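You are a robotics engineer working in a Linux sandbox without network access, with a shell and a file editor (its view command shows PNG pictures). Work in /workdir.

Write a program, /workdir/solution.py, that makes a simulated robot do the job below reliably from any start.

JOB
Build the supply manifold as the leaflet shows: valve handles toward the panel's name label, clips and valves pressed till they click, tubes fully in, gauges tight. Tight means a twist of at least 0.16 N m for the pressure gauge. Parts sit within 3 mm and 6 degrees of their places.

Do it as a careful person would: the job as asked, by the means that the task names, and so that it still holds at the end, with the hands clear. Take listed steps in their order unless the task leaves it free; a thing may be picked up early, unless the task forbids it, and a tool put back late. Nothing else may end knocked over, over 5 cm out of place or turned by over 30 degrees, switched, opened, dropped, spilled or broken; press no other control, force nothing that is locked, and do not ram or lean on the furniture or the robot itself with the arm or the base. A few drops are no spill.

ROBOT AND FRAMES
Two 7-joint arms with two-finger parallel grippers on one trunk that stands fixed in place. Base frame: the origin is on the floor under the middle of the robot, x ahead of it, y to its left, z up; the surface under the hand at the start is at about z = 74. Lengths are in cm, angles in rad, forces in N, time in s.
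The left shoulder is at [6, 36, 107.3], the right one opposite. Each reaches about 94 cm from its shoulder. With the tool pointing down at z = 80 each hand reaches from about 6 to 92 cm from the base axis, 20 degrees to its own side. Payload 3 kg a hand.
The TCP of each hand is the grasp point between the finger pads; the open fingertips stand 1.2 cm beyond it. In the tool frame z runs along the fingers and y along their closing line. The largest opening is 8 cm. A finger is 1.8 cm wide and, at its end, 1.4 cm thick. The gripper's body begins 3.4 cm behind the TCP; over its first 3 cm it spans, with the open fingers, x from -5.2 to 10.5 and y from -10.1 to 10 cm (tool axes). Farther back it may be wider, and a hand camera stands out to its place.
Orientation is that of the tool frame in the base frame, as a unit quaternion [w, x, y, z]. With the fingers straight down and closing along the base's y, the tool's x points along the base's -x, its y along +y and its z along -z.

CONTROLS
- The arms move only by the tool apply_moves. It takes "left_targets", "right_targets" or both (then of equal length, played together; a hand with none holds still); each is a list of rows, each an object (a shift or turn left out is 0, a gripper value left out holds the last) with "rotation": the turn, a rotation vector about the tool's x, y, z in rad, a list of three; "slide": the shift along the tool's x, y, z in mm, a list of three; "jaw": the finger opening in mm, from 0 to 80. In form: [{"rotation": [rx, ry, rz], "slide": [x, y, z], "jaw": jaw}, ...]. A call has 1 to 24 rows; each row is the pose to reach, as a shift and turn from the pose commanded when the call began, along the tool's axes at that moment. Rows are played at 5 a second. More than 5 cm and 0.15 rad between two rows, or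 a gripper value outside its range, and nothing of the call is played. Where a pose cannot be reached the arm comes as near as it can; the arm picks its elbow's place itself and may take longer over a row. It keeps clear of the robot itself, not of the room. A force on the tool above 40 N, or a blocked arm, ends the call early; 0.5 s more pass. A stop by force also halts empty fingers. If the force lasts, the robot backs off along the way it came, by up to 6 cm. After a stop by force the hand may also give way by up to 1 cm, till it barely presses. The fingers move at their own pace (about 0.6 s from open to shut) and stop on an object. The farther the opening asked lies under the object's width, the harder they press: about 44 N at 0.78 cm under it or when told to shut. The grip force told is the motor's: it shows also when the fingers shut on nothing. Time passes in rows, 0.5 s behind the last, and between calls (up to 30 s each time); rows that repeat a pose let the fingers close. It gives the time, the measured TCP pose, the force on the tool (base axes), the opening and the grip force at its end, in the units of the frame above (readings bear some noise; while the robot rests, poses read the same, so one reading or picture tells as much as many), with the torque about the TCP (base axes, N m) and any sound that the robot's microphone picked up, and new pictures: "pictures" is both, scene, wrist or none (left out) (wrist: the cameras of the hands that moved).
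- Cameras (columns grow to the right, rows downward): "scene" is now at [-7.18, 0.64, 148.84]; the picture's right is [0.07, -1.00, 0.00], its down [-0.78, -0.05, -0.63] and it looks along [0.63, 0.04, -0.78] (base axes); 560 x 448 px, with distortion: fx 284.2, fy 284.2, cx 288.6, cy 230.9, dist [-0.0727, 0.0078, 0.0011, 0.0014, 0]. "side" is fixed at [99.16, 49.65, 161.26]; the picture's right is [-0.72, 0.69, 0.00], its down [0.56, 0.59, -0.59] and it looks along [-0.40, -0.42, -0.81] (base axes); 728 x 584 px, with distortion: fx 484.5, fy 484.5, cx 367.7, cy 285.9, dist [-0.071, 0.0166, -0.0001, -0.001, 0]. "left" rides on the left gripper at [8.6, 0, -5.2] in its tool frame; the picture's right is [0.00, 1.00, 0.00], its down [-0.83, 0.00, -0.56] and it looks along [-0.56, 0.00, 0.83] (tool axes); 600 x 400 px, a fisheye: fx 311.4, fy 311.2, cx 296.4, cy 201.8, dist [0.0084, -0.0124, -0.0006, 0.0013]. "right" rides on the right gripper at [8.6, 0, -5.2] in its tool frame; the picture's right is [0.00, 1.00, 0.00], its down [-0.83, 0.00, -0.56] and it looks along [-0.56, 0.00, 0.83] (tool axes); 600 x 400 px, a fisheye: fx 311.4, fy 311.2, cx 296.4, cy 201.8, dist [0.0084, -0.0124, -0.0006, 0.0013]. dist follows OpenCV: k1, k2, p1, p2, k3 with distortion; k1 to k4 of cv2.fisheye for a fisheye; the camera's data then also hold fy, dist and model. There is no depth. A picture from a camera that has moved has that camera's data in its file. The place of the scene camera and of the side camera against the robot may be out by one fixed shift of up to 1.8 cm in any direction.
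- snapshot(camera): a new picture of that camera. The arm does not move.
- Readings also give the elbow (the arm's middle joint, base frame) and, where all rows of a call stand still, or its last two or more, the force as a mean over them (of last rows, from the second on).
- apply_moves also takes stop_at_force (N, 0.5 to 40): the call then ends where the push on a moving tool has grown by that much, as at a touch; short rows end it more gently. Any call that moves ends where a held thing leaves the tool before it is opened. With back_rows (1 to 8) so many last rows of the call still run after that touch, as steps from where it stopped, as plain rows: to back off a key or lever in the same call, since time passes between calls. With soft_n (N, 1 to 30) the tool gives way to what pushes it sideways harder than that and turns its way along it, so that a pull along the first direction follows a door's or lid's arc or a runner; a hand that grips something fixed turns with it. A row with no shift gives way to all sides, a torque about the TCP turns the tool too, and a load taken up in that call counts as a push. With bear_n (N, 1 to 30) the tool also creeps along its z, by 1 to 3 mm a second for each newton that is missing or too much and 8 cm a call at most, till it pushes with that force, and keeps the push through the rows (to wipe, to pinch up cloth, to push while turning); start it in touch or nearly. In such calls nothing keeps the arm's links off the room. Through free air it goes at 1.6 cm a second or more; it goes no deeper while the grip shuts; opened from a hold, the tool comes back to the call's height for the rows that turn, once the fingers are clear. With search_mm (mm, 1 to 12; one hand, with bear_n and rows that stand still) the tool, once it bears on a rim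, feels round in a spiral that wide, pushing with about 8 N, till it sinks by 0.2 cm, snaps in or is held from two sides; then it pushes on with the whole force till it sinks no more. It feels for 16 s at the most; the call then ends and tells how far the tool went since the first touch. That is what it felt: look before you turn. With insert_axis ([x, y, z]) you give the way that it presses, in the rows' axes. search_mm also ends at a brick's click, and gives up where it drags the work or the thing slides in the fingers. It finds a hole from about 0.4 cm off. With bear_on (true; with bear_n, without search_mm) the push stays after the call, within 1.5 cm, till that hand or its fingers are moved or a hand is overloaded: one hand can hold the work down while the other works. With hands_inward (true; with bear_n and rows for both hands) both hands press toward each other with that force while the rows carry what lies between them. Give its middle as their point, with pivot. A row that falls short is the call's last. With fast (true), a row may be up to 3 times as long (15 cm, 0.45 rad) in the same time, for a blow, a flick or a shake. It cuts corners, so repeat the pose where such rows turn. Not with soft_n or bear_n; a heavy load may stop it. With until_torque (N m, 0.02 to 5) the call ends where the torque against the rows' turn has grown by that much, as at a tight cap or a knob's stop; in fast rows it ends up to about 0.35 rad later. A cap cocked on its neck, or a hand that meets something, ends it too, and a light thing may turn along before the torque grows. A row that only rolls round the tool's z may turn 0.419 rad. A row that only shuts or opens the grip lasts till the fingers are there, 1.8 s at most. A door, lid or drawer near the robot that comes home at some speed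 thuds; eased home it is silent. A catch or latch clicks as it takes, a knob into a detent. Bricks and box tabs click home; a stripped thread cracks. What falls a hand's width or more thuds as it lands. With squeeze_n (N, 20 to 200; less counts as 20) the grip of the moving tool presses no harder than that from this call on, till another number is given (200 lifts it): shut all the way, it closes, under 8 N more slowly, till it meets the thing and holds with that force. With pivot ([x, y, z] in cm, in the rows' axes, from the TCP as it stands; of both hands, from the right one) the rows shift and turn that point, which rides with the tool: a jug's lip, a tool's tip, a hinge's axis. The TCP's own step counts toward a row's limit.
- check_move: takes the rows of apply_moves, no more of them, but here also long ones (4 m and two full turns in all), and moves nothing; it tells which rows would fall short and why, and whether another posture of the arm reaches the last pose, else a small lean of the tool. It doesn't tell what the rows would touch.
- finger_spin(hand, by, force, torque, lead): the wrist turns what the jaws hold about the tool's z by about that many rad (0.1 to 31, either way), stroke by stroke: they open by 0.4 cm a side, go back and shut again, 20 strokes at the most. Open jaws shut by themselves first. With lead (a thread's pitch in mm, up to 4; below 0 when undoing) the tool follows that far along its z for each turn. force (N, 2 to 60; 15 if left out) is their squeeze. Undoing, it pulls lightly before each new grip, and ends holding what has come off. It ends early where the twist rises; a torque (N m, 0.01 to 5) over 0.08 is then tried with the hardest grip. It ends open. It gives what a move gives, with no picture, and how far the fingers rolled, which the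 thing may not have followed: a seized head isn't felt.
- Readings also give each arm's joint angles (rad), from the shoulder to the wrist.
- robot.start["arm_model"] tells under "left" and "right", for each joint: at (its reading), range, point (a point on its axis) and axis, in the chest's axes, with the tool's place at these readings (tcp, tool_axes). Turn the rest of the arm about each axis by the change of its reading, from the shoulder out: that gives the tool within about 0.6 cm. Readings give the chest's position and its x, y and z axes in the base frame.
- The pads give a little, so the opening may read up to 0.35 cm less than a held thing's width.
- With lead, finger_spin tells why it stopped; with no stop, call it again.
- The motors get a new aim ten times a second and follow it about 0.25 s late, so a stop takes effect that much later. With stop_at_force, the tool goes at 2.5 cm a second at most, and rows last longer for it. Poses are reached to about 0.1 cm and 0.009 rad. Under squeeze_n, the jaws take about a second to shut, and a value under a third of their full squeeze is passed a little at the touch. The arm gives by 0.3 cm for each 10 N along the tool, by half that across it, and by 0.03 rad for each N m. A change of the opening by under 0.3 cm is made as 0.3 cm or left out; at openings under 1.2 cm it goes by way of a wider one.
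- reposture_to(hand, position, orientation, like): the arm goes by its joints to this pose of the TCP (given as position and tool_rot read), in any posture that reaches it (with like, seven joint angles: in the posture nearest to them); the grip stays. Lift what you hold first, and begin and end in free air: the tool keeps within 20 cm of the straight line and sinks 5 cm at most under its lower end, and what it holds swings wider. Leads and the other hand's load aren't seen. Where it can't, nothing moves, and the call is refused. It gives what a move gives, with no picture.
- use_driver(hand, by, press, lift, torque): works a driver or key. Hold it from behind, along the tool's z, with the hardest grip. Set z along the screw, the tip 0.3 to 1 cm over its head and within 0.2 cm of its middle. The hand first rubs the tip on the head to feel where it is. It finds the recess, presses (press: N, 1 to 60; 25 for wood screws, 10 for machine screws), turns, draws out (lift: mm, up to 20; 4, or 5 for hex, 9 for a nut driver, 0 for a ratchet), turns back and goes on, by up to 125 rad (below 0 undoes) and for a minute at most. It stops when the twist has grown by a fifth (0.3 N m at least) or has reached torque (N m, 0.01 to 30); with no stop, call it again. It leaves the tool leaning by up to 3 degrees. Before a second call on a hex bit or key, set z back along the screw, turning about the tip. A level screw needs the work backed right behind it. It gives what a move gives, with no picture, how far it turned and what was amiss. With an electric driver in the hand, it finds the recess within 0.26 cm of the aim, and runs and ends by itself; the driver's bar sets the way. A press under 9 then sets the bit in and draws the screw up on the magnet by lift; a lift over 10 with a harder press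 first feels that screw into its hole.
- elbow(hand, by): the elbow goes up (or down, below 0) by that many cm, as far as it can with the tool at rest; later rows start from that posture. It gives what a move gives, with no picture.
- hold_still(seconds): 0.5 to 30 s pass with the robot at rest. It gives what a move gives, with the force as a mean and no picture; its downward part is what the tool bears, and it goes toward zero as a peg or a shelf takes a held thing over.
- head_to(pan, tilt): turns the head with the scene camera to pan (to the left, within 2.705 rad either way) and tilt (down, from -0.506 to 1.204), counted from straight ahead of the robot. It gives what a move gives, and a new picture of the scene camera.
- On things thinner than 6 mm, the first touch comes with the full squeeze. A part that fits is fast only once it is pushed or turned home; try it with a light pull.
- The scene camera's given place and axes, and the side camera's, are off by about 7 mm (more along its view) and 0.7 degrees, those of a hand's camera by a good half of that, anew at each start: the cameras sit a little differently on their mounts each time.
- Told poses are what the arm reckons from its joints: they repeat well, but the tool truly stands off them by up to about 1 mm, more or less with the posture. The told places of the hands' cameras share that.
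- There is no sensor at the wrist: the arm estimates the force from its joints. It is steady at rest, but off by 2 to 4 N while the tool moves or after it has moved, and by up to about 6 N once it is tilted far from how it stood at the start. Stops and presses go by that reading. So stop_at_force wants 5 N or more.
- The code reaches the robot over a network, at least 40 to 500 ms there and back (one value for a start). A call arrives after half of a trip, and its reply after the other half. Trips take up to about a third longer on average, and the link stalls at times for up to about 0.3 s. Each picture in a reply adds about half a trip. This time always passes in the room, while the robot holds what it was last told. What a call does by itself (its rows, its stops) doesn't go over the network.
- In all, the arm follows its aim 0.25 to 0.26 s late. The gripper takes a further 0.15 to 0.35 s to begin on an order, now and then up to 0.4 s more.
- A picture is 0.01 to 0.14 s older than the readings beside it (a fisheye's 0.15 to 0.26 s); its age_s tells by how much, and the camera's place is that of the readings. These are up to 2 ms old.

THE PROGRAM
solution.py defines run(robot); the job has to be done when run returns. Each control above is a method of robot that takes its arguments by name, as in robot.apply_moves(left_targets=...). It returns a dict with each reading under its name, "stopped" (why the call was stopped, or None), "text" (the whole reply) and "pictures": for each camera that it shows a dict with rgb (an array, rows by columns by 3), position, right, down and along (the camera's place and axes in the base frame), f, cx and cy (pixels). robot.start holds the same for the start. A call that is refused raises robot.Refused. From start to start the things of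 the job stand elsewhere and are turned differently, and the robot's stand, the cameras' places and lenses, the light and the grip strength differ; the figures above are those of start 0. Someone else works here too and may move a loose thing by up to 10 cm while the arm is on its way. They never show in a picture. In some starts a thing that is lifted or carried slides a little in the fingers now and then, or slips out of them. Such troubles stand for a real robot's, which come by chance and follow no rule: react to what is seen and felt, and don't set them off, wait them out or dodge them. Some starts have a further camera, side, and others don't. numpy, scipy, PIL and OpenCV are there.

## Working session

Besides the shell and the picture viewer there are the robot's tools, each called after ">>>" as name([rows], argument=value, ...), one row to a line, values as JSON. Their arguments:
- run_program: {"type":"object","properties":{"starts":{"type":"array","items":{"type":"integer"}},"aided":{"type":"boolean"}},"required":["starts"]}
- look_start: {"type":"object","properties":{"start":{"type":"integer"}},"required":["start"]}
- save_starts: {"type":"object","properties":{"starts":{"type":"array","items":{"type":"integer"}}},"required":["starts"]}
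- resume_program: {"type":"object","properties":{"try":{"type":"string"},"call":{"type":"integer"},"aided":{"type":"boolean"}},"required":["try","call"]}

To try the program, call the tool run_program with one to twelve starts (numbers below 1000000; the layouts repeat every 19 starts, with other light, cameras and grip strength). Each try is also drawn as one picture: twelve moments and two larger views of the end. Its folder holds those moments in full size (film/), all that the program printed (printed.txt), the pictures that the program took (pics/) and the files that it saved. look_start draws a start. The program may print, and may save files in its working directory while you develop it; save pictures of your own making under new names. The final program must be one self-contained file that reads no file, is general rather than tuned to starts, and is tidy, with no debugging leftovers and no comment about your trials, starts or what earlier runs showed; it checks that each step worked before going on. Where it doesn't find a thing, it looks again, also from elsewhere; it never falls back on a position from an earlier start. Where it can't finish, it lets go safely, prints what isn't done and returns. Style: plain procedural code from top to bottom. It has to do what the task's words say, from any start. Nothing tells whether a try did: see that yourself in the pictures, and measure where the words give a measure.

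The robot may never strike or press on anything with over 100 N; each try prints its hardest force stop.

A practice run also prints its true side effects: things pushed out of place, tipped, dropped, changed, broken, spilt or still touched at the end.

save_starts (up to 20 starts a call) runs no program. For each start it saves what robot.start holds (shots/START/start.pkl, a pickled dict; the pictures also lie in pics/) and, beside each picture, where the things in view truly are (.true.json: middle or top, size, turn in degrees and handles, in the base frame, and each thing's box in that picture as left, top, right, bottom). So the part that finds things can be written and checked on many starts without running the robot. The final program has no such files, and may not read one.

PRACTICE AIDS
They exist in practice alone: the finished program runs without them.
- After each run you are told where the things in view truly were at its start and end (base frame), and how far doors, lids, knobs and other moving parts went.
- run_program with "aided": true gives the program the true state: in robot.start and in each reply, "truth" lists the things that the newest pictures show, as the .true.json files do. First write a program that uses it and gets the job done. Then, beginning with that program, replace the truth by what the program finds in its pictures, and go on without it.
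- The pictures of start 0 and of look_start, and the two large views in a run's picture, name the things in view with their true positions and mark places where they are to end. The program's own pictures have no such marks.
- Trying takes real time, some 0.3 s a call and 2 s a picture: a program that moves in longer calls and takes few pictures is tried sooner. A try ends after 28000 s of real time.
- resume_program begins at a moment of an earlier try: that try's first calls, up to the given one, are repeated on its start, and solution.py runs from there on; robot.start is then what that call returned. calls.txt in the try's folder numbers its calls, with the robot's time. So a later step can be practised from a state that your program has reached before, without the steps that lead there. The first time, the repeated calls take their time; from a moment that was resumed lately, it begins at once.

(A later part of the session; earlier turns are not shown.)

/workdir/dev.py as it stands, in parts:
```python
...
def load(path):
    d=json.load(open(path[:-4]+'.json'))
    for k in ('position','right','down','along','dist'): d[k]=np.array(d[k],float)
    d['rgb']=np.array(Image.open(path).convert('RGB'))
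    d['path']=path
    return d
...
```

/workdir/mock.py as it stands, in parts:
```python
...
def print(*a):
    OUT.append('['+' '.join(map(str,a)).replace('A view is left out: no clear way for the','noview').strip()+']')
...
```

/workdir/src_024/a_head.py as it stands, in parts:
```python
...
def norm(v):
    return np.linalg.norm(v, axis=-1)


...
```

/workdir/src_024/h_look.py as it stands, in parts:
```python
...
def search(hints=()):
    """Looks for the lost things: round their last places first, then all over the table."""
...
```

View /workdir/v/a.png

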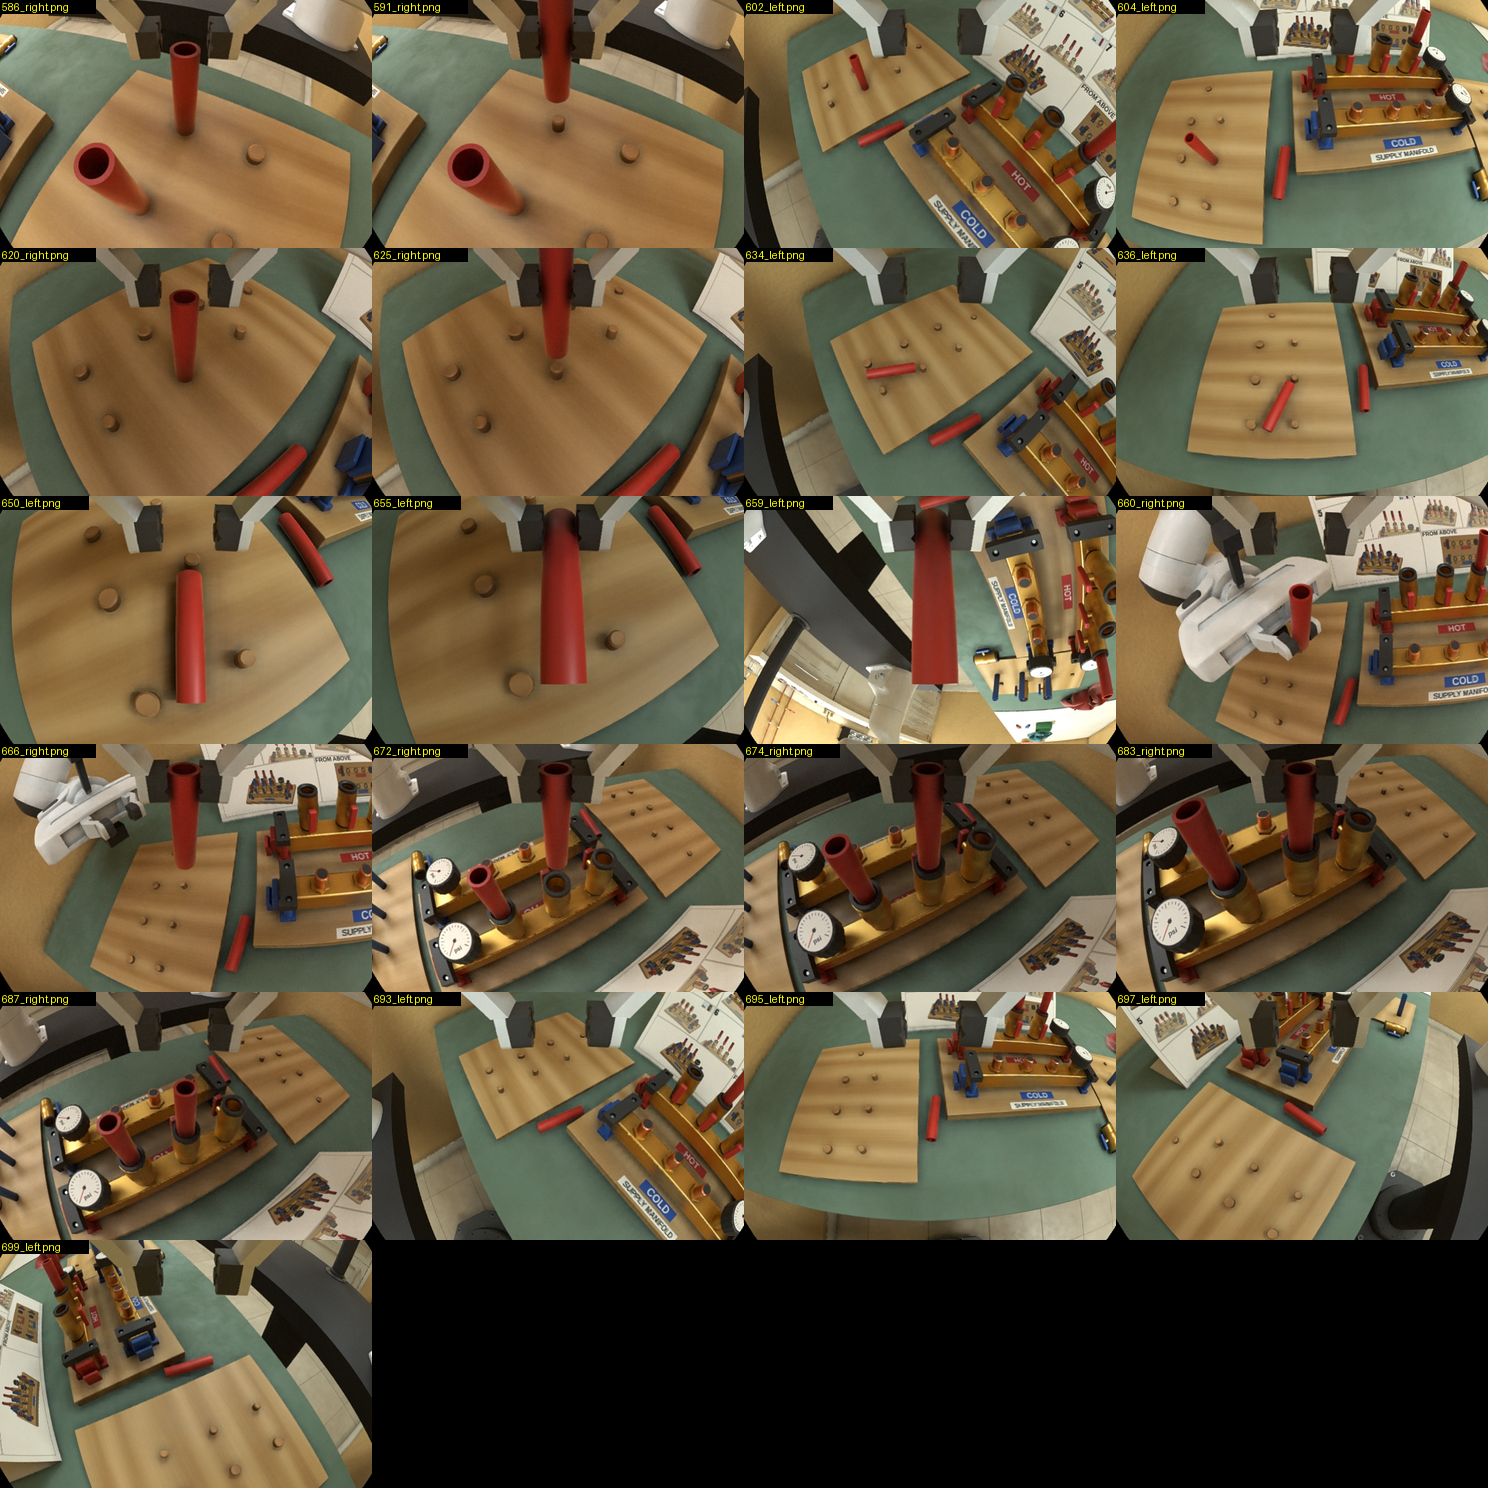

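```bash
cd /workdir; cat src/c_shapes.py | sed -n 60,201p; grep -B6 -A6 "left the tool" runs/022_start437/log.txt | cut -c1-260 | head -40
```

```text
    return [rod((0, 0, 1.03), 2.08, 1.68, "black"), rod((0, 0, 2.04), 1.87, 0.34, "black"),
            rod((0, 0, 2.22), 1.82, 0.04, "white"), rod((0, 0, -0.98), 1.04, 2.35, "brass")]


def valve_shape(colour):
    return [rod((0, 0, 0), 1.3, 5.2, "brass"), rod((0, 0, 0), 1.38, 1.8, "brass"),
            rod((0, 0, 2.78), 1.25, 0.36, "black"), rod((0, 0, -2.78), 1.25, 0.36, "black"),
            rod((0, -1.7, 0), 0.38, 0.8, "brass", turn(X, math.pi / 2)),
            box((0, -2.35, 0), (0.85, 0.6, 3.25), colour)]


def tube_shape(colour):
    return [rod((0, 0, 0), 0.79, 7.5, colour)]


SHAPES = {"panel": panel_shape, "board": board_shape, "leaflet": leaflet_shape, "header": header_shape,
          "clip": clip_shape, "gauge": gauge_shape, "valve": valve_shape, "tube": tube_shape}

PARTS = ("header", "tube", "gauge", "valve", "clip")
ROUND = turn(Z, np.arange(24) * math.pi / 12)
SYMMETRIES = {"header": ROUND[:1], "clip": ROUND[::12], "gauge": ROUND, "valve": ROUND[:1], "tube": ROUND}

# These parts look alike either way up, but are made to go on one way only.
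REVERSIBLE, FLIP = ("clip", "valve", "tube"), turn(Y, math.pi)


def either_way_up(kind):
    return np.array([np.eye(4), FLIP][:1 + (kind in REVERSIBLE)])


PALM = np.array([box((0, 0, -4.9), (4.4, 20.6, 3.0)), box((0, 0, -9.0), (6.0, 20.8, 5.2)),
                 box((-4.0, 0, -6.5), (2.5, 3.4, 4.0)), box((9.3, 0, -6.4), (2.6, 2.6, 2.6), turned=turn(Y, -0.6)),
                 box((5.6, 0, -8.0), (7.0, 1.0, 1.0), turned=turn(Y, -0.4)), box((0, 0, -13.5), (6.4, 19, 4.4)),
                 rod((0, 0, -19), 4.6, 16)], SOLID)


def finger_shape(opening):
    solids = []
    for side in (-1, 1):
        solids += [box((0, side * (opening / 2 + 0.73), 0.3), (1.8, 1.46, 1.8)),
                   box((0, side * (opening / 2 + 1.4), -1.1), (2.0, 1.4, 1.0)),
                   box((0, side * (opening / 2 + 1.7), -2.5), (2.1, 1.9, 1.8))]
    return np.array(solids, SOLID)


def placed(where, solids, grown=0.0):
    solids = solids.copy()
    solids["pose"] = where @ solids["pose"]
    solids["half"] += grown
    return solids


def surface(solids, spacing):
    """Points on the solids' surfaces, edges included."""
    points = []
    for solid in solids:
        half = solid["half"]
        ticks = [np.linspace(-reach, reach, 1 + math.ceil(2 * reach / spacing)) for reach in half]
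        if solid["round"]:
            rings = [(half[0], z) for z in ticks[2]]
            rings += [(radius, end * half[2]) for radius in ticks[0][:-1] if radius >= 0 for end in (-1, 1)]
            own = np.array([(radius * math.cos(angle), radius * math.sin(angle), z) for radius, z in rings
                            for angle in np.linspace(0, 2 * math.pi, 2 + int(7 * radius / spacing))[:-1]])
        else:
            own = np.stack(np.meshgrid(*ticks), -1).reshape(-1, 3)
            own = own[(np.abs(own) > half - 1e-9).any(1)]
        points.append(place(solid["pose"], own))
    return np.concatenate(points)


def distance_to(solids, points):
    """Distance from points (..., 3) to the nearest solid; below 0 inside."""
    flat, back = np.float32(points).reshape(-1, 3).T, np.float32(inverse(solids["pose"]))
    own = np.abs(back[:, :3, :3] @ flat + back[:, :3, 3:])
    own[solids["round"], 0], own[solids["round"], 1] = np.hypot(*own[solids["round"], :2].swapaxes(0, 1)), 0
    beyond = own - np.float32(solids["half"])[..., None]
    distances = np.sqrt((np.maximum(beyond, 0) ** 2).sum(1)) + np.minimum(beyond.max(1), 0)
    return distances.min(0).reshape(np.shape(points)[:-1])


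def cast(solids, origins, rays):
    """For unit rays: the distance to the first solid that each meets, and its index (-1: none)."""
    origins = np.broadcast_to(origins, rays.shape)
    centres = solids["pose"][:, :3, 3]
    ahead = rays @ centres.T - (rays * origins).sum(1)[:, None]
    apart = (centres ** 2).sum(1) - 2 * origins @ centres.T + (origins ** 2).sum(1)[:, None] - ahead ** 2
    ray, index = np.nonzero(apart < (solids["half"] ** 2).sum(1))
    axes, half, is_round = solids["pose"][index, :3, :3], solids["half"][index], solids["round"][index]
    start = np.einsum("ni,nij->nj", origins[ray] - centres[index], axes)
    way = np.einsum("ni,nij->nj", rays[ray], axes) + 1e-12
    middle, reach = -start / way, half / np.abs(way)
    slope = (way[:, :2] ** 2).sum(1)
    closest = -(start[:, :2] * way[:, :2]).sum(1) / slope
    inside = (half[:, 0] ** 2 - ((start[:, :2] + closest[:, None] * way[:, :2]) ** 2).sum(1)) / slope
    middle[is_round, :2] = closest[is_round, None]
    reach[is_round, :2] = (np.sign(inside) * np.sqrt(np.abs(inside)))[is_round, None]
    enter, leave = (middle - reach).max(1), (middle + reach).min(1)
    hits = np.nonzero((enter < leave) & (enter > 0))[0]
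    hits = hits[np.argsort(-enter[hits])]
    depth, first = np.full(len(rays), np.inf), np.full(len(rays), -1)
    depth[ray[hits]], first[ray[hits]] = enter[hits], index[hits]
    return depth, first


def rims(solids, spacing):
    """Points on the solids' sharp edges, with the edge's direction, its two faces' normals and its solid."""
    found, owners = [], []
    for index, solid in enumerate(solids):
        half, own = solid["half"], []
        if solid["round"]:
            for angle in np.linspace(0, 2 * math.pi, max(12, int(6.3 * half[0] / spacing)), endpoint=False):
                out = math.cos(angle) * X + math.sin(angle) * Y
                own += [(half * (out + cap), np.cross(Z, out), out, cap) for cap in (Z, -Z)]
        else:
            for along, first, second in ((X, Y, Z), (Y, Z, X), (Z, X, Y)):
                count = round(2 * half @ along / spacing)
                for step, one, two in itertools.product(range(count), (first, -first), (second, -second)):
                    own.append((half * (along * ((2 * step + 1) / count - 1) + one + two), along, one, two))
        own = np.reshape(own, (-1, 4, 3)) @ solid["pose"][:3, :3].T
        own[:, 0] += solid["pose"][:3, 3]
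        found.append(own)
        owners += [index] * len(own)
    return np.concatenate(found), np.array(owners)


@functools.lru_cache(None)
def shape_of(kind, colour):
    solids = np.array(SHAPES[kind](colour), SOLID)
    size = (norm(solids["pose"][:, :3, 3]) + norm(solids["half"])).max()
    spacing = 0.25 if size < 8 else 0.5
    return dict(solids=solids, size=size, spacing=spacing, rims=rims(solids, spacing),
                dense=surface(solids, 0.18), points=surface(solids, 2 * spacing))


def new_thing(kind, colour, where):
    return SimpleNamespace(kind=kind, colour=colour, pose=where, mounted=False, top_known=False,
                           **shape_of(kind, colour))


PALM_POINTS = np.concatenate([surface(PALM[:5], 0.8), surface(PALM[5:], 1.5)])


  #354 816.0 apply l 5r [0. 0. 0.] 0.0 j0.0  -> p=[66.29, 41.07, 77.12] F=[-1.21, 0.11, 1.12] M=[0.06, -0.04, 0.07] o=2.52 g=27.8 q=[-0.25, 0.7, 0.17, 1.88, -0.19, 0.69, -1.37] ap=47 | 
  #355 818.4 apply l 8r [  0.9  -4.3 -39.8] 0.0 j-1 {'stop_at_force': 16.4} -> p=[66.38, 41.1, 81.12] F=[-0.5, -0.9, -1.6] M=[0.13, -0.03, -0.08] o=2.52 g=28.1 q=[-0.26, 0.61, 0.18, 1.9, -0.18, 0.75, -1.38] ap=47 | 
  #356 look left pic 357
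fit_held: valve sup 0.69 moved in tool [-0.11  0.03  0.06] r[-0.3  3.9  1.4] now [66.69 38.28 80.12] r[ 86.5 -51.7  57. ] T[err [ 0.09 -0.07  0.22] dyaw -15 tilt 95/90 z 80.1]
pick: DONE
handover left [60.16 -3.53 92.18] r[78.8 -6.6 52.4] take [-0.   0.   2.2] r[-68.9 166.3   0. ] 2.598922581937206 3.865417
  #357 820.5 apply l 17r [-398.7 -148.4 -102.5] 0.72 j-1  -> p=[65.24, 34.64, 85.27] F=[1.8, 1.1, 0.0] M=[-0.16, 0.14, -0.05] o=0.0 g=19.4 q=[-0.23, 0.52, 0.25, 1.92, -0.07, 0.87, -1.29] ap=47 | stopped in row 4 (left hand): the held thing left the tool; the c
!! travel: the left hand did not get to its aim (stopped in row 4 (left hand): the held thing left the tool; the commanded pose is now the measured one)
!! hand_over: the left hand did not get to its aim (stopped in row 4 (left hand): the held thing left the tool; the commanded pose is now the measured one)
!! bring_within_grasp: the left hand did not get to its aim (stopped in row 4 (left hand): the held thing left the tool; the commanded pose is now the measured one)
!! advance: the left hand did not get to its aim (stopped in row 4 (left hand): the held thing left the tool; the commanded pose is now the measured one)
  #358 822.0 apply l 5r [0. 0. 0.] 0.0 j0.0  -> p=[65.25, 34.64, 85.26] F=[2.09, 1.32, -0.02] M=[-0.19, 0.18, -0.04] o=0.0 g=19.3 q=[-0.23, 0.52, 0.25, 1.92, -0.07, 0.87, -1.29] ap=47 | 
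  #359 826.9 apply l 21r [-83.1 -71.6 -93.8] 2.34 j-1  -> p=[61.82, 25.58, 96.0] F=[1.1, 0.7, -0.7] M=[-0.08, 0.13, 0.01] o=0.0 g=19.4 q=[0.17, 0.2, 0.0, 2.1, 0.06, 0.86, 1.14] ap=41 | 
  #360 look left pic 361
  #361 829.4 apply l 9r [-33.7  62.5  -1. ] 1.0 j-1  -> p=[58.33, 31.88, 95.96] F=[1.3, -2.8, -2.2] M=[0.36, 0.01, 0.08] o=0.0 g=19.0 q=[0.05, 0.1, 0.03, 2.25, 0.01, 0.84, 0.07] ap=45 | 
  #362 look left pic 363
  #363 832.1 apply l 10r [-34.2  60.9  -1.7] 1.0 j-1  -> p=[61.79, 37.89, 95.94] F=[0.6, -0.6, -1.5] M=[0.08, -0.02, -0.08] o=0.0 g=18.9 q=[-0.06, 0.18, 0.04, 2.14, -0.07, 0.85, -0.98] ap=47 | 
--
  #710 1410.0 apply r 5r [0. 0. 0.] 0.0 j0.0  -> p=[53.53, -33.14, 76.95] F=[0.07, 1.37, 1.37] M=[-0.29, -0.13, 0.14] o=2.54 g=27.8 q=[0.03, 0.44, 0.02, 2.43, -0.03, 0.29, 0.03] ap=46 | 
  #711 1412.4 apply r 8r [  0.7   0.  -40. ] 0.0 j-1 {'stop_at_force': 16.4} -> p=[53.51, -33.18, 80.86] F=[1.3, 1.2, -0.1] M=[-0.38, -0.09, -0.19] o=2.54 g=28.1 q=[0.03, 0.32, 0.03, 2.45, -0.02, 0.39, 0.02] ap=46 | 
  #712 look right pic 713
fit_held: valve sup 0.61 moved in tool [0.03 0.08 0.01] r[-0.2  0.4 -0.8] now [ 50.67 -33.29  80.23] r[ 14.6 -87.2  -9.1] T?
pick: DONE
handover right [48.44 -9.67 94.09] r[ 36.1 -36.9 -91.2] take [-0.03 -0.07  2.19] r[-148.4  -85.7  -19.5] 2.6627109289911504 1.8234308
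  #713 1414.0 apply r 17r [  21.2  227.8 -112.6] 1.57 j-1  -> p=[53.32, -31.94, 88.29] F=[1.1, 1.9, 1.3] M=[-0.35, -0.13, -0.08] o=0.0 g=20.8 q=[0.02, 0.14, 0.05, 2.44, 0.05, 0.63, 0.04] ap=45 | stopped in row 4 (right hand): the held thing left the tool; the 
!! travel: the right hand did not get to its aim (stopped in row 4 (right hand): the held thing left the tool; the commanded pose is now the measured one)
!! hand_over: the right hand did not get to its aim (stopped in row 4 (right hand): the held thing left the tool; the commanded pose is now the measured one)
!! bring_within_grasp: the right hand did not get to its aim (stopped in row 4 (right hand): the held thing left the tool; the commanded pose is now the measured one)
!! advance: the right hand did not get to its aim (stopped in row 4 (right hand): the held thing left the tool; the commanded pose is now the measured one)
  #714 1415.6 apply r 5r [0. 0. 0.] 0.0 j0.0  -> p=[53.33, -31.95, 88.26] F=[1.07, 1.33, 0.57] M=[-0.26, -0.11, -0.05] o=0.0 g=20.3 q=[0.02, 0.14, 0.05, 2.44, 0.05, 0.63, 0.04] ap=45 | 
  #715 1418.0 apply r 9r [ 73.7  64.8 -70. ] 1.0 j-1  -> p=[46.5, -25.71, 96.02] F=[1.5, 1.2, 2.8] M=[-0.28, -0.01, 0.13] o=0.0 g=20.2 q=[0.1, -0.21, 0.14, 2.62, 0.11, 0.74, 1.16] ap=39 | 
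  #716 look right pic 717
  #717 1420.7 apply r 10r [-34.  -61.6  -1.2] 1.01 j-1  -> p=[43.15, -31.81, 95.97] F=[0.5, 1.5, 2.8] M=[-0.41, -0.04, 0.08] o=0.0 g=20.3 q=[0.15, -0.33, -0.04, 2.73, -0.01, 0.79, 0.12] ap=44 | 
  #718 look right pic 719
  #719 1423.2 apply r 9r [-33.2 -62.6  -1.7] 1.0 j-1  -> p=[46.48, -38.06, 95.88] F=[0.5, 2.2, 2.5] M=[-0.54, -0.09, 0.07] o=0.0 g=20.5 q=[0.21, -0.25, -0.25, 2.65, -0.14, 0.76, -0.93] ap=47 | 
--
  #864 1671.8 apply r 5r [0. 0. 0.] 0.0 j0.0  -> p=[60.53, -28.92, 79.36] F=[-1.16, 0.13, 3.59] M=[-0.26, -0.34, 0.27] o=1.57 g=27.7 q=[0.36, 0.51, -0.21, 2.2, 0.23, 0.45, -0.17] ap=40 | 
  #865 1673.3 apply r 5r [0. 0. 0.] 0.0 j0.0  -> p=[60.53, -28.92, 79.36] F=[-1.16, 0.14, 3.61] M=[-0.28, -0.37, 0.27] o=1.57 g=27.9 q=[0.36, 0.51, -0.21, 2.2, 0.23, 0.45, -0.17] ap=40 | 
  #866 1675.7 apply r 8r [ -0.1   0.1 -40. ] 0.0 j-1 {'stop_at_force': 14.2} -> p=[60.49, -28.89, 83.36] F=[0.5, 1.7, 2.6] M=[-0.49, -0.15, -0.02] o=1.57 g=28.0 q=[0.38, 0.41, -0.24, 2.22, 0.19, 0.53, -0.14] ap=41 | 
  #867 look right pic 868
```

```bash
cd /workdir; cat src/h_look.py; cat src/x_dev.py | head -120
```

```text
# ---------------------------------------------------------------- looking

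CAMERA = frame((8.6, 0, -5.2), (-0.563, 0, 0.8265), Y)
STOCK = {"header": {"red": 1, "blue": 1}, "tube": {"red": 3, "blue": 3}, "gauge": {None: 2},
         "valve": {"red": 3, "blue": 3}, "clip": {None: 4}}
UNSEEN = TABLE + 8.6


def look(arm):
    """A new view from a hand's camera."""
    hands = np.concatenate([hand_solids(tool_pose(which), opening(which), which == arm) for which in ARMS])
    loads = [(hold.thing, placed(hold.thing.pose, hold.thing.solids, 0.2)) for hold in state.holds.values()]
    for _, solids in loads:
        solids["colour"] = COLOURS.index("other")
    view = new_view(arm, state.robot.snapshot(camera=arm)["pictures"][arm], hands, loads)
    return read_colours(view) if arm in state.gain else view


def view_pose(target, distance, bearing, slant):
    """The tool pose at which its camera looks at the target, `slant` off the vertical."""
    turned = turn(Z, bearing) @ turn(Y, 0.598 - slant) @ DOWN
    camera = turned @ CAMERA
    return moved(turned, np.asarray(target) - camera[..., :3, 2] * distance - camera[..., :3, 3])


def views_from(arm, poses):
    """Views, one by one, from those of the tool poses that the hand gets to."""
    for where in poses:
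        clear = room_around(obstacles(), where[None], carried_points(arm))[0] >= 0.3
        if clear and posture(arm, where[None])[1][0] > 0.05:
            try:
                travel(arm, where, detours=OTHER[arm] not in state.holds)
            except Setback:
                continue
            yield look(arm)


def free_arms(target):
    """The arms that hold nothing, the nearer first."""
    return sorted(set(ARMS) - set(state.holds), key=lambda arm: norm(state.model[arm].points[0] - target))


def look_round(target, distance=24):
    """Views of a place from several sides."""
    views = []
    for arm in free_arms(target):
        if len(views) < 4:
            bearings = SIDE[arm] * np.array([1.0, 0.0, -1.0, -2.0, -3.0])
            overhead = view_pose(target, distance + 4, 0, 0.1)
            views += views_from(arm, [*view_pose(target, distance, bearings, 0.55), overhead])
    return views


def tour():
    """Views of the whole table: from high up, round the middle, round each side, and from straight above."""
    stations = [(26, 30, 42, 0, 0.35), (30, 4, 42, -0.4, 0.45)]
    stations += [(21, 3, 30, bearing, 0.5) for bearing in (0.9, -0.2, -1.5, -2.8)]
    stations += [(22, 34, 32, bearing, 0.55) for bearing in (-3, -2, -1, 0, 1)]
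    stations += [(36, 30, 29, 0, 0.3), (22, 44, 29, 0, 0.15), (8, 34, 29, 0, 0.15), (16, 20, 29, 0, 0.15)]
    views = []
    for arm, side in SIDE.items():
        poses = [view_pose((state.front + x, state.middle + side * y, TABLE + 2), distance, side * bearing, slant)
                 for x, y, distance, bearing, slant in stations]
        views += views_from(arm, poses)
        retire(arm)
    return views


def lay_ground(level, doubt):
    """Starts the ground afresh at a level, with the walls and the stand behind the leaflet."""
    xs, ys = (CORNER[:, None, None] + CELL * np.indices(CELLS)).astype(np.float32)
    state.ground = np.where((ys > state.left - 1) | (xs > state.back - 1), WALL, level).astype(np.float32)
    for leaflet in (thing for thing in state.things if thing.kind == "leaflet"):
        x, y, _ = leaflet.pose[:3, 3]
        across = (xs - x) * leaflet.pose[0, 1] + (ys - y) * leaflet.pose[1, 1]
        behind = (xs - x) * leaflet.pose[1, 1] - (ys - y) * leaflet.pose[0, 1] + doubt
        slope = np.minimum(TABLE + 1 + behind / math.tan(LEAN), TABLE + 27 + doubt)
        state.ground = np.maximum(state.ground, np.float32(slope * (np.abs(across) < 21 + doubt) * (behind > 0)))


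def look_ahead():
    """Finds the table and the leaflet with the head's camera."""
    for pan, tilt in ((0, 0.9), (0.1, 0.8), (-0.1, 1.0)):
        picture = command("head_to", pan=pan, tilt=tilt)["pictures"]["scene"]
        state.gain["scene"] = white_balance([picture["rgb"]])
        view = read_colours(new_view("scene", picture))
        if find_table(view):
            state.things = find_leaflet(view)
            if state.things:
                return
    raise Setback("the table with the leaflet is not in sight")


def survey():
    """Finds everything on the table, and how the hands' cameras sit on their mounts."""
    look_ahead()
    leaflet = state.things[0]
    lay_ground(UNSEEN, 2.0)
    views = tour()
    for arm in ARMS:
        state.gain[arm] = white_balance([view.rgb for view in views if view.camera == arm])
    views = [read_colours(view) for view in views]
    find(evidence(views), views, "panel", {None: 1})
    if state.things[-1].kind != "panel":
        raise Setback("the panel is not in sight")
    state.panel = state.things[-1]
    refine(views, [state.panel], (), (10, 8, 6, 4, 3), [flat_prior(state.panel)], calibrate=True)
    refine(best_views(views, leaflet, 10), [leaflet], [state.panel], (16, 12, 8, 5, 3))
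    volume = evidence(views)
    lay_ground(TABLE, 0.4)
    mark_cloth(volume)
    for kind, wanted in {"board": {None: 2}, **STOCK}.items():
        find(volume, views, kind, wanted)
    mark_pegs()
    for _ in range(2):
        beliefs = [belief(thing, 0.5) for thing in state.things[1:]]
        refine(views, state.things[1:], [leaflet], (3, 2), beliefs, calibrate=True)
    if lacking():
        search()


def belief(thing, give):
    """The prior of a known thing."""
    if thing.mounted:
        home = state.panel.pose @ thing.home
        return prior(thing, home, home, [0.12, 0.1, 0.03, 0.008, 0.04 / thing.size, 0.12 / thing.size])
    return resting_prior(thing, give) if thing.kind in PARTS else flat_prior(thing, give)


def loose_parts():
    return [thing for thing in standing() if thing.kind in PARTS and not thing.mounted]


def forget(things):
    """Drops things from what is known; till they are found again, the hands keep high near their places."""
    state.things = [thing for thing in state.things if not among(thing, things)]
    state.lost += things


def lacking():
    """How many parts of each kind and colour have no known place."""
    counts = {kind: {colour: count - sum((thing.kind, thing.colour) == (kind, colour) for thing in state.things)
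                     for colour, count in wanted.items()} for kind, wanted in STOCK.items()}
    return {kind: {colour: count for colour, count in wanted.items() if count > 0}
            for kind, wanted in counts.items() if max(wanted.values()) > 0}


def take_stock(views, hints):
    """Checks the known things against new views, and searches these for the parts that are lacking."""
    if not fit_panel(views, 1.0):
        find_panel(views)
    forget(astray(views, loose_parts(), loose_parts()))
    volume = evidence(views) if lacking() else None
    for kind, wanted in lacking().items():
        known = len(state.things)
        find(volume, views, kind, wanted, [hint.pose for hint in hints if hint.kind == kind])
        astray(views, state.things[known:], state.things[known:])


def search(hints=()):
    """Looks for the lost things: round their last places first, then all over the table."""
    hints, spots = [*state.lost, *hints], [thing.pose[:2, 3] for thing in state.lost]
    ground, raised = state.ground, np.maximum(state.ground, UNSEEN)
    try:
        while spots:
            spot = np.clip(spots[0], (state.front + 5, state.right + 5), (state.front + 50, state.left - 10))
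            spots = [other for other in spots[1:] if norm(other - spot) > 12]
            state.ground = raised
            views = look_round(np.append(spot, TABLE + 2), 30)
            state.ground = ground
            take_stock(views, hints)
        if lacking():
            state.ground = raised
            views = tour()
            state.ground = ground
            take_stock(views, hints)
    finally:
        state.ground, state.lost = ground, []


def astray(views, things, updated=()):
    """Those of the things that the views show not to be in their places; the `updated` keep their fitted poses."""
    things, gone = [thing for thing in things if best_views(views, thing, 1)], []
    if not things:
        return []
    before = [thing.pose for thing in things]
    others = [thing for thing in standing() if not among(thing, things)]
    found = refine(views, things, others, (8, 6, 4, 3), [belief(thing, 0.2) for thing in things])
    for index, thing in enumerate(things):
        thing.support, thing.border = support(found, index)
        if not among(thing, updated):
            thing.pose = before[index]
        if thing.border > 25 and thing.support < (LIKELY if among(thing, updated) else 0.25):
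            gone.append(thing)
        elif thing.border > 8 and thing.support < 0.25 and bareness(views, thing) > 0.35:
            gone.append(thing)
    return gone


def check_surroundings(views, target):
    """Checks that the loose parts still are where they were, and fits the target's pose anew."""
    gone = astray(views, [thing for thing in loose_parts() if gap(thing.pose, target.pose)[0] < 28], [target])
    if gone:
        forget(gone)
        raise Setback(f"a {gone[0].kind} is no longer where it was")


def handle_offset(views, valve):
    """How far along its axis a valve's handle sits from the middle of its body."""
    found, ends = refine(views, [valve], neighbours(valve), (4, 3, 3), [belief(valve, 0.2)]), np.zeros((2, 2, 2))
    for edges in found:
        along, handle = edges.normals @ valve.pose[:3, 2], edges.owners == len(valve.solids) - 1
        trust = edges.clear * edges.worth * (np.abs(along) > 0.8) / (1 + (edges.offsets / 2.5) ** 4)
        np.add.at(ends, (1 * handle, 1 * (along > 0)), np.stack([trust * edges.offsets * edges.pixel, trust], 1))
    (body_low, body_high), (handle_low, handle_high) = ends[..., 0] / (ends[..., 1] + 0.2)
    return (handle_high - handle_low - body_high + body_low) / 2


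def tell_ends(valve):
    """Looks straight across a lying valve to tell its ends apart: the handle sits a little nearer the lower one."""
    across = np.cross(Z, valve.pose[:3, 2])
    bearing = math.atan2(across[1], across[0]) + math.pi * (across @ valve.pose[:3, 1] < 0)
    stations = [(0, 0.45), (0, 0.15), (math.pi, 0.0), (1.57, 0.0), (-1.57, 0.0), (0.8, 0.0), (-0.8, 0.0)]
    poses = [view_pose(valve.pose[:3, 3], distance, bearing + swing, slant)
             for distance in (19, 23, 28) for swing, slant in stations]
    views, offset = [], 0
    for view in itertools.chain(*(views_from(arm, poses) for arm in free_arms(valve.pose[:3, 3]))):
        views.append(view)
        check_surroundings(views, valve)
        offset = handle_offset(views, valve)
        if len(views) > 4 or len(views) > 1 and abs(offset) > 0.025:
            break
    if offset > 0:
        valve.pose = valve.pose @ FLIP
    valve.top_known = True


def carry_panel(before):
    """Lets the mounted parts follow the panel from its former pose."""
    for thing in state.things:
        if thing.mounted:
            thing.pose = state.panel.pose @ inverse(before) @ thing.pose


def fit_panel(views, give):
    """Fits the panel to the views; tells whether they bear it out."""
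    panel = state.panel
    for reaches in ((10, 7, 5), (4, 3, 3)):
        before = panel.pose
        found = refine(views, [panel], neighbours(panel), reaches, [flat_prior(panel, give)])
        panel.support, panel.border = support(found)
        carry_panel(before)
    return panel.support > 0.35 or panel.border < 40


def find_panel(views):
    """Finds the panel again, after someone has moved it."""
    panel, tried = state.panel, []
    for where, _ in itertools.islice(flat_guesses(evidence(views), "panel"), 12):
        if norm(where[:3, 3] - panel.pose[:3, 3]) < 25 or tried:
            before, panel.pose = panel.pose, where
            carry_panel(before)
            fit_panel(views, 3.0)
            fit_panel(views, 3.0)
            tried.append((panel.support * (panel.border > 40), panel.pose))
    share, where = max(tried, key=lambda entry: entry[0], default=(0, panel.pose))
    before, panel.pose = panel.pose, where
    carry_panel(before)
    if share < LIKELY:
        raise Setback("the panel is not in sight")


PADS = np.array([(x, 0, z) for x in (-0.7, 0, 0.7) for z in (-0.3, 0.3, 0.9)])


def pinched(hold, tool):
    """Whether both pads would touch the held part as it is placed now."""
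    solids = placed(hold.thing.pose, hold.thing.solids)
    return all(distance_to(solids, place(tool, PADS + side * hold.width / 2 * Y)).min() < 0.25 for side in (-1, 1))


def fit_held(arm, views):
    """Measures how a part sits in the fingers; a slide is believed only where it fits the views clearly better.

    One camera always has the same sight of the part, so its small corrections are not added up.
    """
    hold, tool = state.holds[arm], tool_pose(arm)
    thing, expected = hold.thing, tool @ hold.correction @ inverse(hold.grasp)
    slides = combinations(shift(x=np.array([0, 0.6, -0.6])), shift(z=np.array([0, 0.6, -0.6])),
                          turn(Y, np.array([0, 0.3, -0.3])))
    slides = sorted(slides, key=lambda slide: norm(move_vector(slide) * [1, 1, 1, 2, 2, 2]))
    cases = [(np.eye(4), [0.12, 0.04, 0.06, 0.02, 0.025 + 0.005 * WEIGHT[thing.kind], 0.02], (12, 9, 7, 5, 4, 4), 0.0)]
    cases += [(slide, [0.3, 0.05, 0.3, 0.04, 0.15, 0.04], (16, 12, 9, 7, 5, 4, 4), 0.12) for slide in slides]
    tried = [(0.25, thing.pose)]
    for slide, spreads, reaches, handicap in cases:
        thing.pose = tool @ slide @ inverse(tool) @ expected
        found = refine(views, [thing], neighbours(thing, 25), reaches, [prior(thing, thing.pose, tool, spreads)])
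        tried.append(((support(found)[0] - handicap) * pinched(hold, tool), thing.pose))
        if not handicap and gainsaid(found) < 0.11:
            # Nothing speaks of a slide, even if the part's borders do not show against what is behind it.
            tried.append((0.45, tried[0][1]))
            break
        if tried[-1][0] > SURE:
            break
    thing.support, thing.pose = max(tried, key=lambda entry: entry[0])
    distance, angle = gap(expected, thing.pose)
    slid = distance + 3 * angle > 0.55
    hold.grasp = inverse(thing.pose) @ tool
    hold.correction = np.eye(4) if slid or len(views) > 1 else inverse(tool) @ expected @ hold.grasp
    hold.doubtful = len(views) == 1 and (hold.doubtful or slid or thing.support < 0.45)


def side_views(arm):
    """Views of what one hand holds, from the other hand's camera."""
    other, target = OTHER[arm], state.holds[arm].thing.pose[:3, 3]
    bearings = SIDE[other] * np.array([-1.4, -0.7, -2.1, 0.0])
    poses = np.concatenate([view_pose(target, distance, bearings, 0.95) for distance in (27, 33)])
    apart = distance_to(carried_solids(arm, tool_pose(arm)), place(poses, PALM_POINTS[::4])).min(1)
    views = list(itertools.islice(views_from(other, poses[apart > 5]), 2))
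    retire(other)
    return views


# ---- dev helpers
import pickle, time, traceback, os, resource
DEV = SimpleNamespace(calls=0, views=[], truth=None)
def true_error(t,axes=np.eye(3)):
    if not DEV.truth: return ''
    c=place(t.pose,[{'panel':(0,0,3.35),'header':(0,0,1.15),'valve':(0,-0.65,0)}.get(t.kind,(0,0,0))])[0]
    L=[x for x in DEV.truth if t.kind in x['name'] and norm(c-x['centre'])<5]
    if not L: return ' T?'
    x=min(L,key=lambda x:norm(c-x['centre'])); yaw=math.degrees(math.atan2(t.pose[1,0],t.pose[0,0])); tilt=math.degrees(math.acos(np.clip(t.pose[2,2],-1,1)))
    return f" T[err {np.round((c-x['centre'])@axes,2)} dyaw {(yaw-x['yaw']+180)%360-180:.0f} tilt {tilt:.0f}/{x['tilt']} z {x['centre'][2]}]"
def log(*a):
    with open('log.txt','a') as f: f.write(' '.join(map(str,a))+'\n')
def sp(T):
    return f"{np.round(T[:3,3],2)} r{np.round(np.degrees(turn_vector(T)),1)}"
class Counted:
    def __init__(s,r): s.r=r
    def __getattr__(s,k):
        v=getattr(s.r,k)
        if k in ('start','Refused'): return v
        def f(**a):
            DEV.calls+=1
            r=v(**a)
            if k=='snapshot': DEV.truth=r.get('truth')
            return r
        return f
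_command=command
def command(control,**a):
    r=_command(control,**a)
    arms=[k for k in ARMS if k+'_targets' in a or a.get('hand')==k]
    extra=[l for l in r['text'].split('\n') if not any(l.startswith(k) for k in ('left_','right_','clock','chest','head','left joints allow','right joints allow','stops so far','hardest press'))]
    opts={k:(np.round(v,2).tolist() if isinstance(v,list) else v) for k,v in a.items() if 'targets' not in k and k!='hand'}
    for arm in arms or ['left']:
        rows=a.get(arm+'_targets')
        last='' if not rows else f"{len(rows)}r {np.round(rows[-1]['slide'],1)} {np.round(norm(np.array(rows[-1]['rotation'])),2)} j{np.round(rows[-1].get('jaw',-1))}"
        log(f"  #{DEV.calls} {r['clock']:.1f} {control[:5]} {arm[0]} {last} {opts or ''} -> p={r[arm+'_position']} F={r.get(arm+'_mean force',r[arm+'_wrist_force'])} M={r[arm+'_wrist_torque']} o={opening(arm)} g={r[arm+'_gripper_force']} q={np.round(joints(arm),2).tolist()} ap={arms_apart(arm,joints(arm)[None],joints(OTHER[arm])[None])[0]:.0f} | {' / '.join(extra)}")
    return r
def light(things): return [{k:v for k,v in vars(t).items() if k not in ('solids','size','spacing','rims','dense','points')} for t in things]
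_look=look
def look(arm):
    v=_look(arm); v.n=DEV.calls+1
    log(f"  #{DEV.calls} look {arm} pic {v.n}")
    with open('views.pkl','ab') as f:
        pickle.dump(dict(n=v.n,arm=arm,hands=v.hands,loads=[([t is l for t in state.things].index(True),s) for l,s in v.loads],things=light(state.things),mount=dict(state.mount),
          truth=DEV.truth,tool={a:tool_pose(a) for a in ARMS},holds={a:([t is h.thing for t in state.things].index(True),h.grasp,h.width) for a,h in state.holds.items()}),f)
    return v
_refine=refine
def refine(views,things,*a,**k):
    found=_refine(views,things,*a,**k)
    if len(views)<=2 and OVERLAYS:
        for e in found:
            im=np.sqrt(2.0*e.view.light).clip(0,255).astype(np.uint8); im=cv2.resize(im,None,fx=2,fy=2,interpolation=cv2.INTER_CUBIC)
            c,r=project(e.view,e.points)
            for x,y,o,q in zip(c,r,e.offsets,e.clear):
                col=(255,0,255) if q<0.15 else (0,255,0) if abs(o)<0.8 else (255,255,0) if o>0 else (0,255,255)
                cv2.circle(im,(int(((x+0.5)*2-0.5)*16),int(((y+0.5)*2-0.5)*16)),20,col,-1,cv2.LINE_AA,4)
            cv2.imwrite(f"o{e.view.n:04d}_{things[0].kind if len(things)==1 else 'all'}.jpg",im[...,::-1])
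    return found
def traced(name,after=None,before=None):
    inner=globals()[name]
    def outer(*a,**k):
        b=before(*a,**k) if before else None
        try: r=inner(*a,**k)
        except Setback as e:
            log(f'!! {name}: {e}'); raise
        if after: log(f'{name}:',after(b,r,*a,**k))
        return r
    globals()[name]=outer
traced('fit_held',lambda b,r,arm,views:f"{state.holds[arm].thing.kind} sup {state.holds[arm].thing.support:.2f} moved in tool {sp(inverse(state.holds[arm].grasp)@b)} now {sp(state.holds[arm].thing.pose)}{' DOUBT'*bool(state.holds[arm].doubtful)}{true_error(state.holds[arm].thing,tool_pose(arm)[:3,:3])}",lambda arm,views:state.holds[arm].grasp)
traced('fit_panel',lambda b,r,*a:f"sup {state.panel.support:.2f}/{state.panel.border:.0f} moved {sp(inverse(b)@state.panel.pose)}",lambda *a:state.panel.pose)
traced('astray',lambda b,r,views,things,upd=():' '.join(f"{t.kind[0]}{getattr(t,'support',-1):.2f}/{getattr(t,'border',0):.0f}" for t in things if best_views(views,t,1))+' | '+' '.join(sp(moved(t.pose@inverse(pose(rotation=p[:3,:3])),-p[:3,3])) for t,p in zip(upd,b) if t)+f' GONE {[(t.kind,np.round(t.pose[:3,3],1)) for t in r]}'*bool(r),lambda views,things,upd=():[t.pose if t else None for t in upd])
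traced('plan_step',lambda b,p,c,seat:f"{time.process_time()-b:.1f}s cost {p.cost:.1f}"+(f" {p.thing.kind} at {sp(p.thing.pose)} {p.arm} w{p.width:.2f} grasp {sp(p.grasp)} lean {np.degrees(np.arccos(np.clip(-(p.thing.pose@p.grasp)[2,2],-1,1))):.0f} way {p.way and (sp(p.way.grasp),round(float(p.way.room),1))} mounting {p.mounting} goal {sp(p.goal)}" if np.isfinite(p.cost) else ''),lambda *a:time.process_time())
traced('mount',lambda b,r,arm,step:f"DONE {step.kind} off seat {sp(inverse(seat_of(step))@step.part.pose)} in panel {sp(inverse(state.panel.pose)@step.part.pose)} t={state.reply['clock']}")
traced('sits_on_seat',lambda b,r,t,step,views:f"{r} sup {t.support:.2f}/{t.border:.0f} off {sp(inverse(seat_of(step))@t.pose)}{true_error(t)} panel{true_error(state.panel)}")
traced('handle_angle',lambda b,r,arm,step:f'{np.degrees(r):.1f} {true_error(step.part)}'); traced('square_up'); traced('leave_edge',lambda b,r,arm:f'{state.holds[arm].thing.pose[0,3]-state.front:.0f} from edge, went {np.round(tool_pose(arm)[:3,3]-b,1)}',lambda arm:tool_pose(arm)[:3,3])
traced('handle_offset',lambda b,r,views,t:f"{r:.3f} views {[v.n for v in views]} {true_error(t)}")
traced('tighten',lambda b,r,*a:(r,state.reply['stopped'])); traced('push_in'); traced('side_views',lambda b,r,*a:len(r)); traced('tell_ends'); traced('next_pick'); traced('bring_within_grasp'); traced('get_rid_of_load',lambda *a:'DONE')
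traced('hand_over',lambda *a:'DONE',lambda giver,way:log('handover',giver,sp(way.meeting),'take',sp(way.grasp),way.width,way.room))
traced('inspect',lambda *a:[i for i,s in enumerate(state.steps) if not s.part],lambda:checkpoint())
traced('search',lambda *a:f'lacking {lacking()}')
traced('set_down',lambda *a:'DONE'); traced('pick',lambda *a:'DONE'); traced('line_up',lambda *a:'DONE'); traced('travel')
traced('survey',lambda *a:f'cpu {time.process_time():.0f} lacking {lacking()}\n'+'\n'.join(f"   {t.kind} {t.colour} {sp(t.pose)} {getattr(t,'support',0):.2f}" for t in state.things)+f"\n mounts {[sp(m) for m in state.mount.values()]}")
def checkpoint():
    d={k:v for k,v in vars(state).items() if k not in ('robot','reply','things','panel','steps','holds','lost','model','ground')}
    idx=lambda t:None if t is None else [t is o for o in state.things].index(True)
    d.update(things=light(state.things),panel=idx(state.panel),parts=[idx(s.part) for s in state.steps],ground=cv2.imencode('.png',np.round((state.ground-70)*100).astype(np.uint16))[1],
             holds={a:dict(vars(h),thing=idx(h.thing)) for a,h in state.holds.items()},model=state.model)
    pickle.dump(d,open(f'state{DEV.calls:04d}.pkl','wb')); log(f'== checkpoint {DEV.calls}')
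def restore(d):
    vars(state).update(d); state.lost=[]; state.things=[]
    for t in d['things']:
        n=new_thing(t['kind'],t['colour'],t['pose']); vars(n).update(t); state.things.append(n)
    state.panel=state.things[d['panel']]; state.steps=leaflet_steps()
    for s,i in zip(state.steps,d['parts']): s.part=None if i is None else state.things[i]
    state.holds={a:SimpleNamespace(**dict(h,thing=state.things[h['thing']])) for a,h in d['holds'].items()}
    state.ground=(cv2.imdecode(d['ground'],-1)/100+70).astype(np.float32)
traced('advance',None,lambda step:checkpoint())
def run(robot):
    np.set_printoptions(linewidth=250,suppress=True,legacy='1.25')
    robot=Counted(robot)
    try:
        if RESUME:
            import base64
            restore(pickle.loads(base64.b64decode(RESUME))); state.robot,state.reply=robot,robot.start; DEV.calls=RESUME_CALL
        else:
            begin(robot); prepare()
        dev_job()
        finish()
    except Exception: print(traceback.format_exc()); log(traceback.format_exc())
    print('clock',state.reply['clock'],'cpu',round(time.process_time()),'MB',resource.getrusage(0).ru_maxrss//1000)
def dev_job():
    if not ORDER: return work()
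    for i in ORDER:
        if not state.steps[i].part and not accomplish(state.steps[i]): break
```

```bash
cd /workdir; cat > drops.py <<'E'
import sys,glob,re,pickle,numpy as np
from types import SimpleNamespace
out=[]
for d in sorted(sum((glob.glob('/workdir/runs/'+g) for g in sys.argv[1:]),[])):
    try: L=[l.rstrip() for l in open(d+'/log.txt')]
    except: continue
    for i,l in enumerate(L):
        if l.startswith('  #') and 'left the tool' in l:
            p=np.array(eval(re.search(r'p=(\[.*?\])',l).group(1)))
            a=[x for x in L[:i] if x.startswith('== check')][-1].split()[-1]; b=[x for x in L[i:] if x.startswith('== check')][:1]
            if not b: continue
            try: A,B=(pickle.load(open(f'{d}/state{int(n):04d}.pkl','rb')) for n in (a,b[0].split()[-1]))
            except Exception as e: print(d,e); continue
            ps=[x for x in L[:i] if x.startswith('plan_step')][-1]; kind=ps.split()[4]
            new=[t for t in B['things'] if t['kind']==kind and not any(u['kind']==kind and np.linalg.norm(u['pose'][:3,3]-t['pose'][:3,3])<0.6 for u in A['things'])]
            q=new[0]['pose'][:3,3] if new else np.full(3,np.nan)
            out.append((kind,p[2]-74,d[-12:],p[0]-A['front'],np.round(q-p,1)[:2],q[2]-74))
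for k,h,d,e,m,z in sorted(out,key=lambda o:o[:2]): print(f'{k:7s} hand {h:4.0f} over, {e:4.0f} from edge, went {m} = {np.linalg.norm(m):4.1f} z {z:.1f} {d}')
E
python3 drops.py '01[6-9]_*' '02[0-3]_*'
```

```text
clip    hand    6 over,   17 from edge, went [nan nan] =  nan z nan 020_start388
clip    hand   10 over,   20 from edge, went [0.1 0.7] =  0.7 z 0.9 020_start397
clip    hand   11 over,   26 from edge, went [nan nan] =  nan z nan 021_start402
gauge   hand   14 over,   30 from edge, went [7.5 2.7] =  8.0 z 2.1 020_start395
header  hand    7 over,   22 from edge, went [nan nan] =  nan z nan 021_start413
header  hand    8 over,   22 from edge, went [nan nan] =  nan z nan 021_start413
header  hand    8 over,   23 from edge, went [nan nan] =  nan z nan 022_start411
header  hand    8 over,   20 from edge, went [nan nan] =  nan z nan 019_start391
header  hand   11 over,   29 from edge, went [-6.7  9.5] = 11.6 z 4.4 019_start381
header  hand   14 over,   23 from edge, went [nan nan] =  nan z nan 021_start411
tube    hand   11 over,   11 from edge, went [nan nan] =  nan z nan 019_start384
tube    hand   19 over,   24 from edge, went [nan nan] =  nan z nan 021_start415
tube    hand   19 over,   24 from edge, went [ 0.1 -1.5] =  1.5 z 4.6 022_start437
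tube    hand   19 over,   19 from edge, went [nan nan] =  nan z nan 021_start413
tube    hand   20 over,   28 from edge, went [-6.5  3.9] =  7.6 z 1.7 021_start408
tube    hand   27 over,   18 from edge, went [ 6.8 -3.5] =  7.6 z 1.7 019_start383
tube    hand   29 over,   11 from edge, went [nan nan] =  nan z nan 019_start384
tube    hand   30 over,   19 from edge, went [nan nan] =  nan z nan 022_start441
valve   hand    5 over,   28 from edge, went [nan nan] =  nan z nan 021_start415
valve   hand    6 over,   21 from edge, went [nan nan] =  nan z nan 022_start455
valve   hand    6 over,   20 from edge, went [ 0.1 -2. ] =  2.0 z 1.7 022_start441
valve   hand    6 over,    6 from edge, went [2.1 0.7] =  2.2 z 2.2 021_start414
valve   hand    6 over,   21 from edge, went [nan nan] =  nan z nan /016_start11
valve   hand    7 over,   28 from edge, went [1.2 1.3] =  1.8 z 2.3 021_start413
valve   hand    7 over,   10 from edge, went [ 2.9 -0.5] =  2.9 z 1.4 022_start444
valve   hand    7 over,   28 from edge, went [-0.3 -0.5] =  0.6 z 2.3 021_start415
valve   hand    9 over,   25 from edge, went [nan nan] =  nan z nan 019_start382
valve   hand   11 over,   19 from edge, went [-4.   2.2] =  4.6 z 2.3 019_start383
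valve   hand   11 over,   20 from edge, went [-3.5 10.2] = 10.8 z 1.4 022_start441
valve   hand   11 over,   29 from edge, went [0.9 2.4] =  2.6 z 3.9 022_start437
valve   hand   11 over,   26 from edge, went [4.8 9.4] = 10.6 z 2.3 022_start439
valve   hand   14 over,   24 from edge, went [-2.9 -4. ] =  4.9 z 1.3 021_start411
valve   hand   14 over,    6 from edge, went [nan nan] =  nan z nan 023_start439
valve   hand   14 over,   17 from edge, went [-2.1 -1. ] =  2.3 z 3.9 022_start437
valve   hand   16 over,   22 from edge, went [0.9 2.8] =  2.9 z 2.3 /016_start11
valve   hand   19 over,   12 from edge, went [ 1.4 -6.7] =  6.8 z 2.3 022_start450
valve   hand   19 over,   28 from edge, went [12.4 -0. ] = 12.4 z 1.3 021_start411
valve   hand   24 over,   23 from edge, went [-2.6 -3.4] =  4.3 z 2.3 019_start384
```

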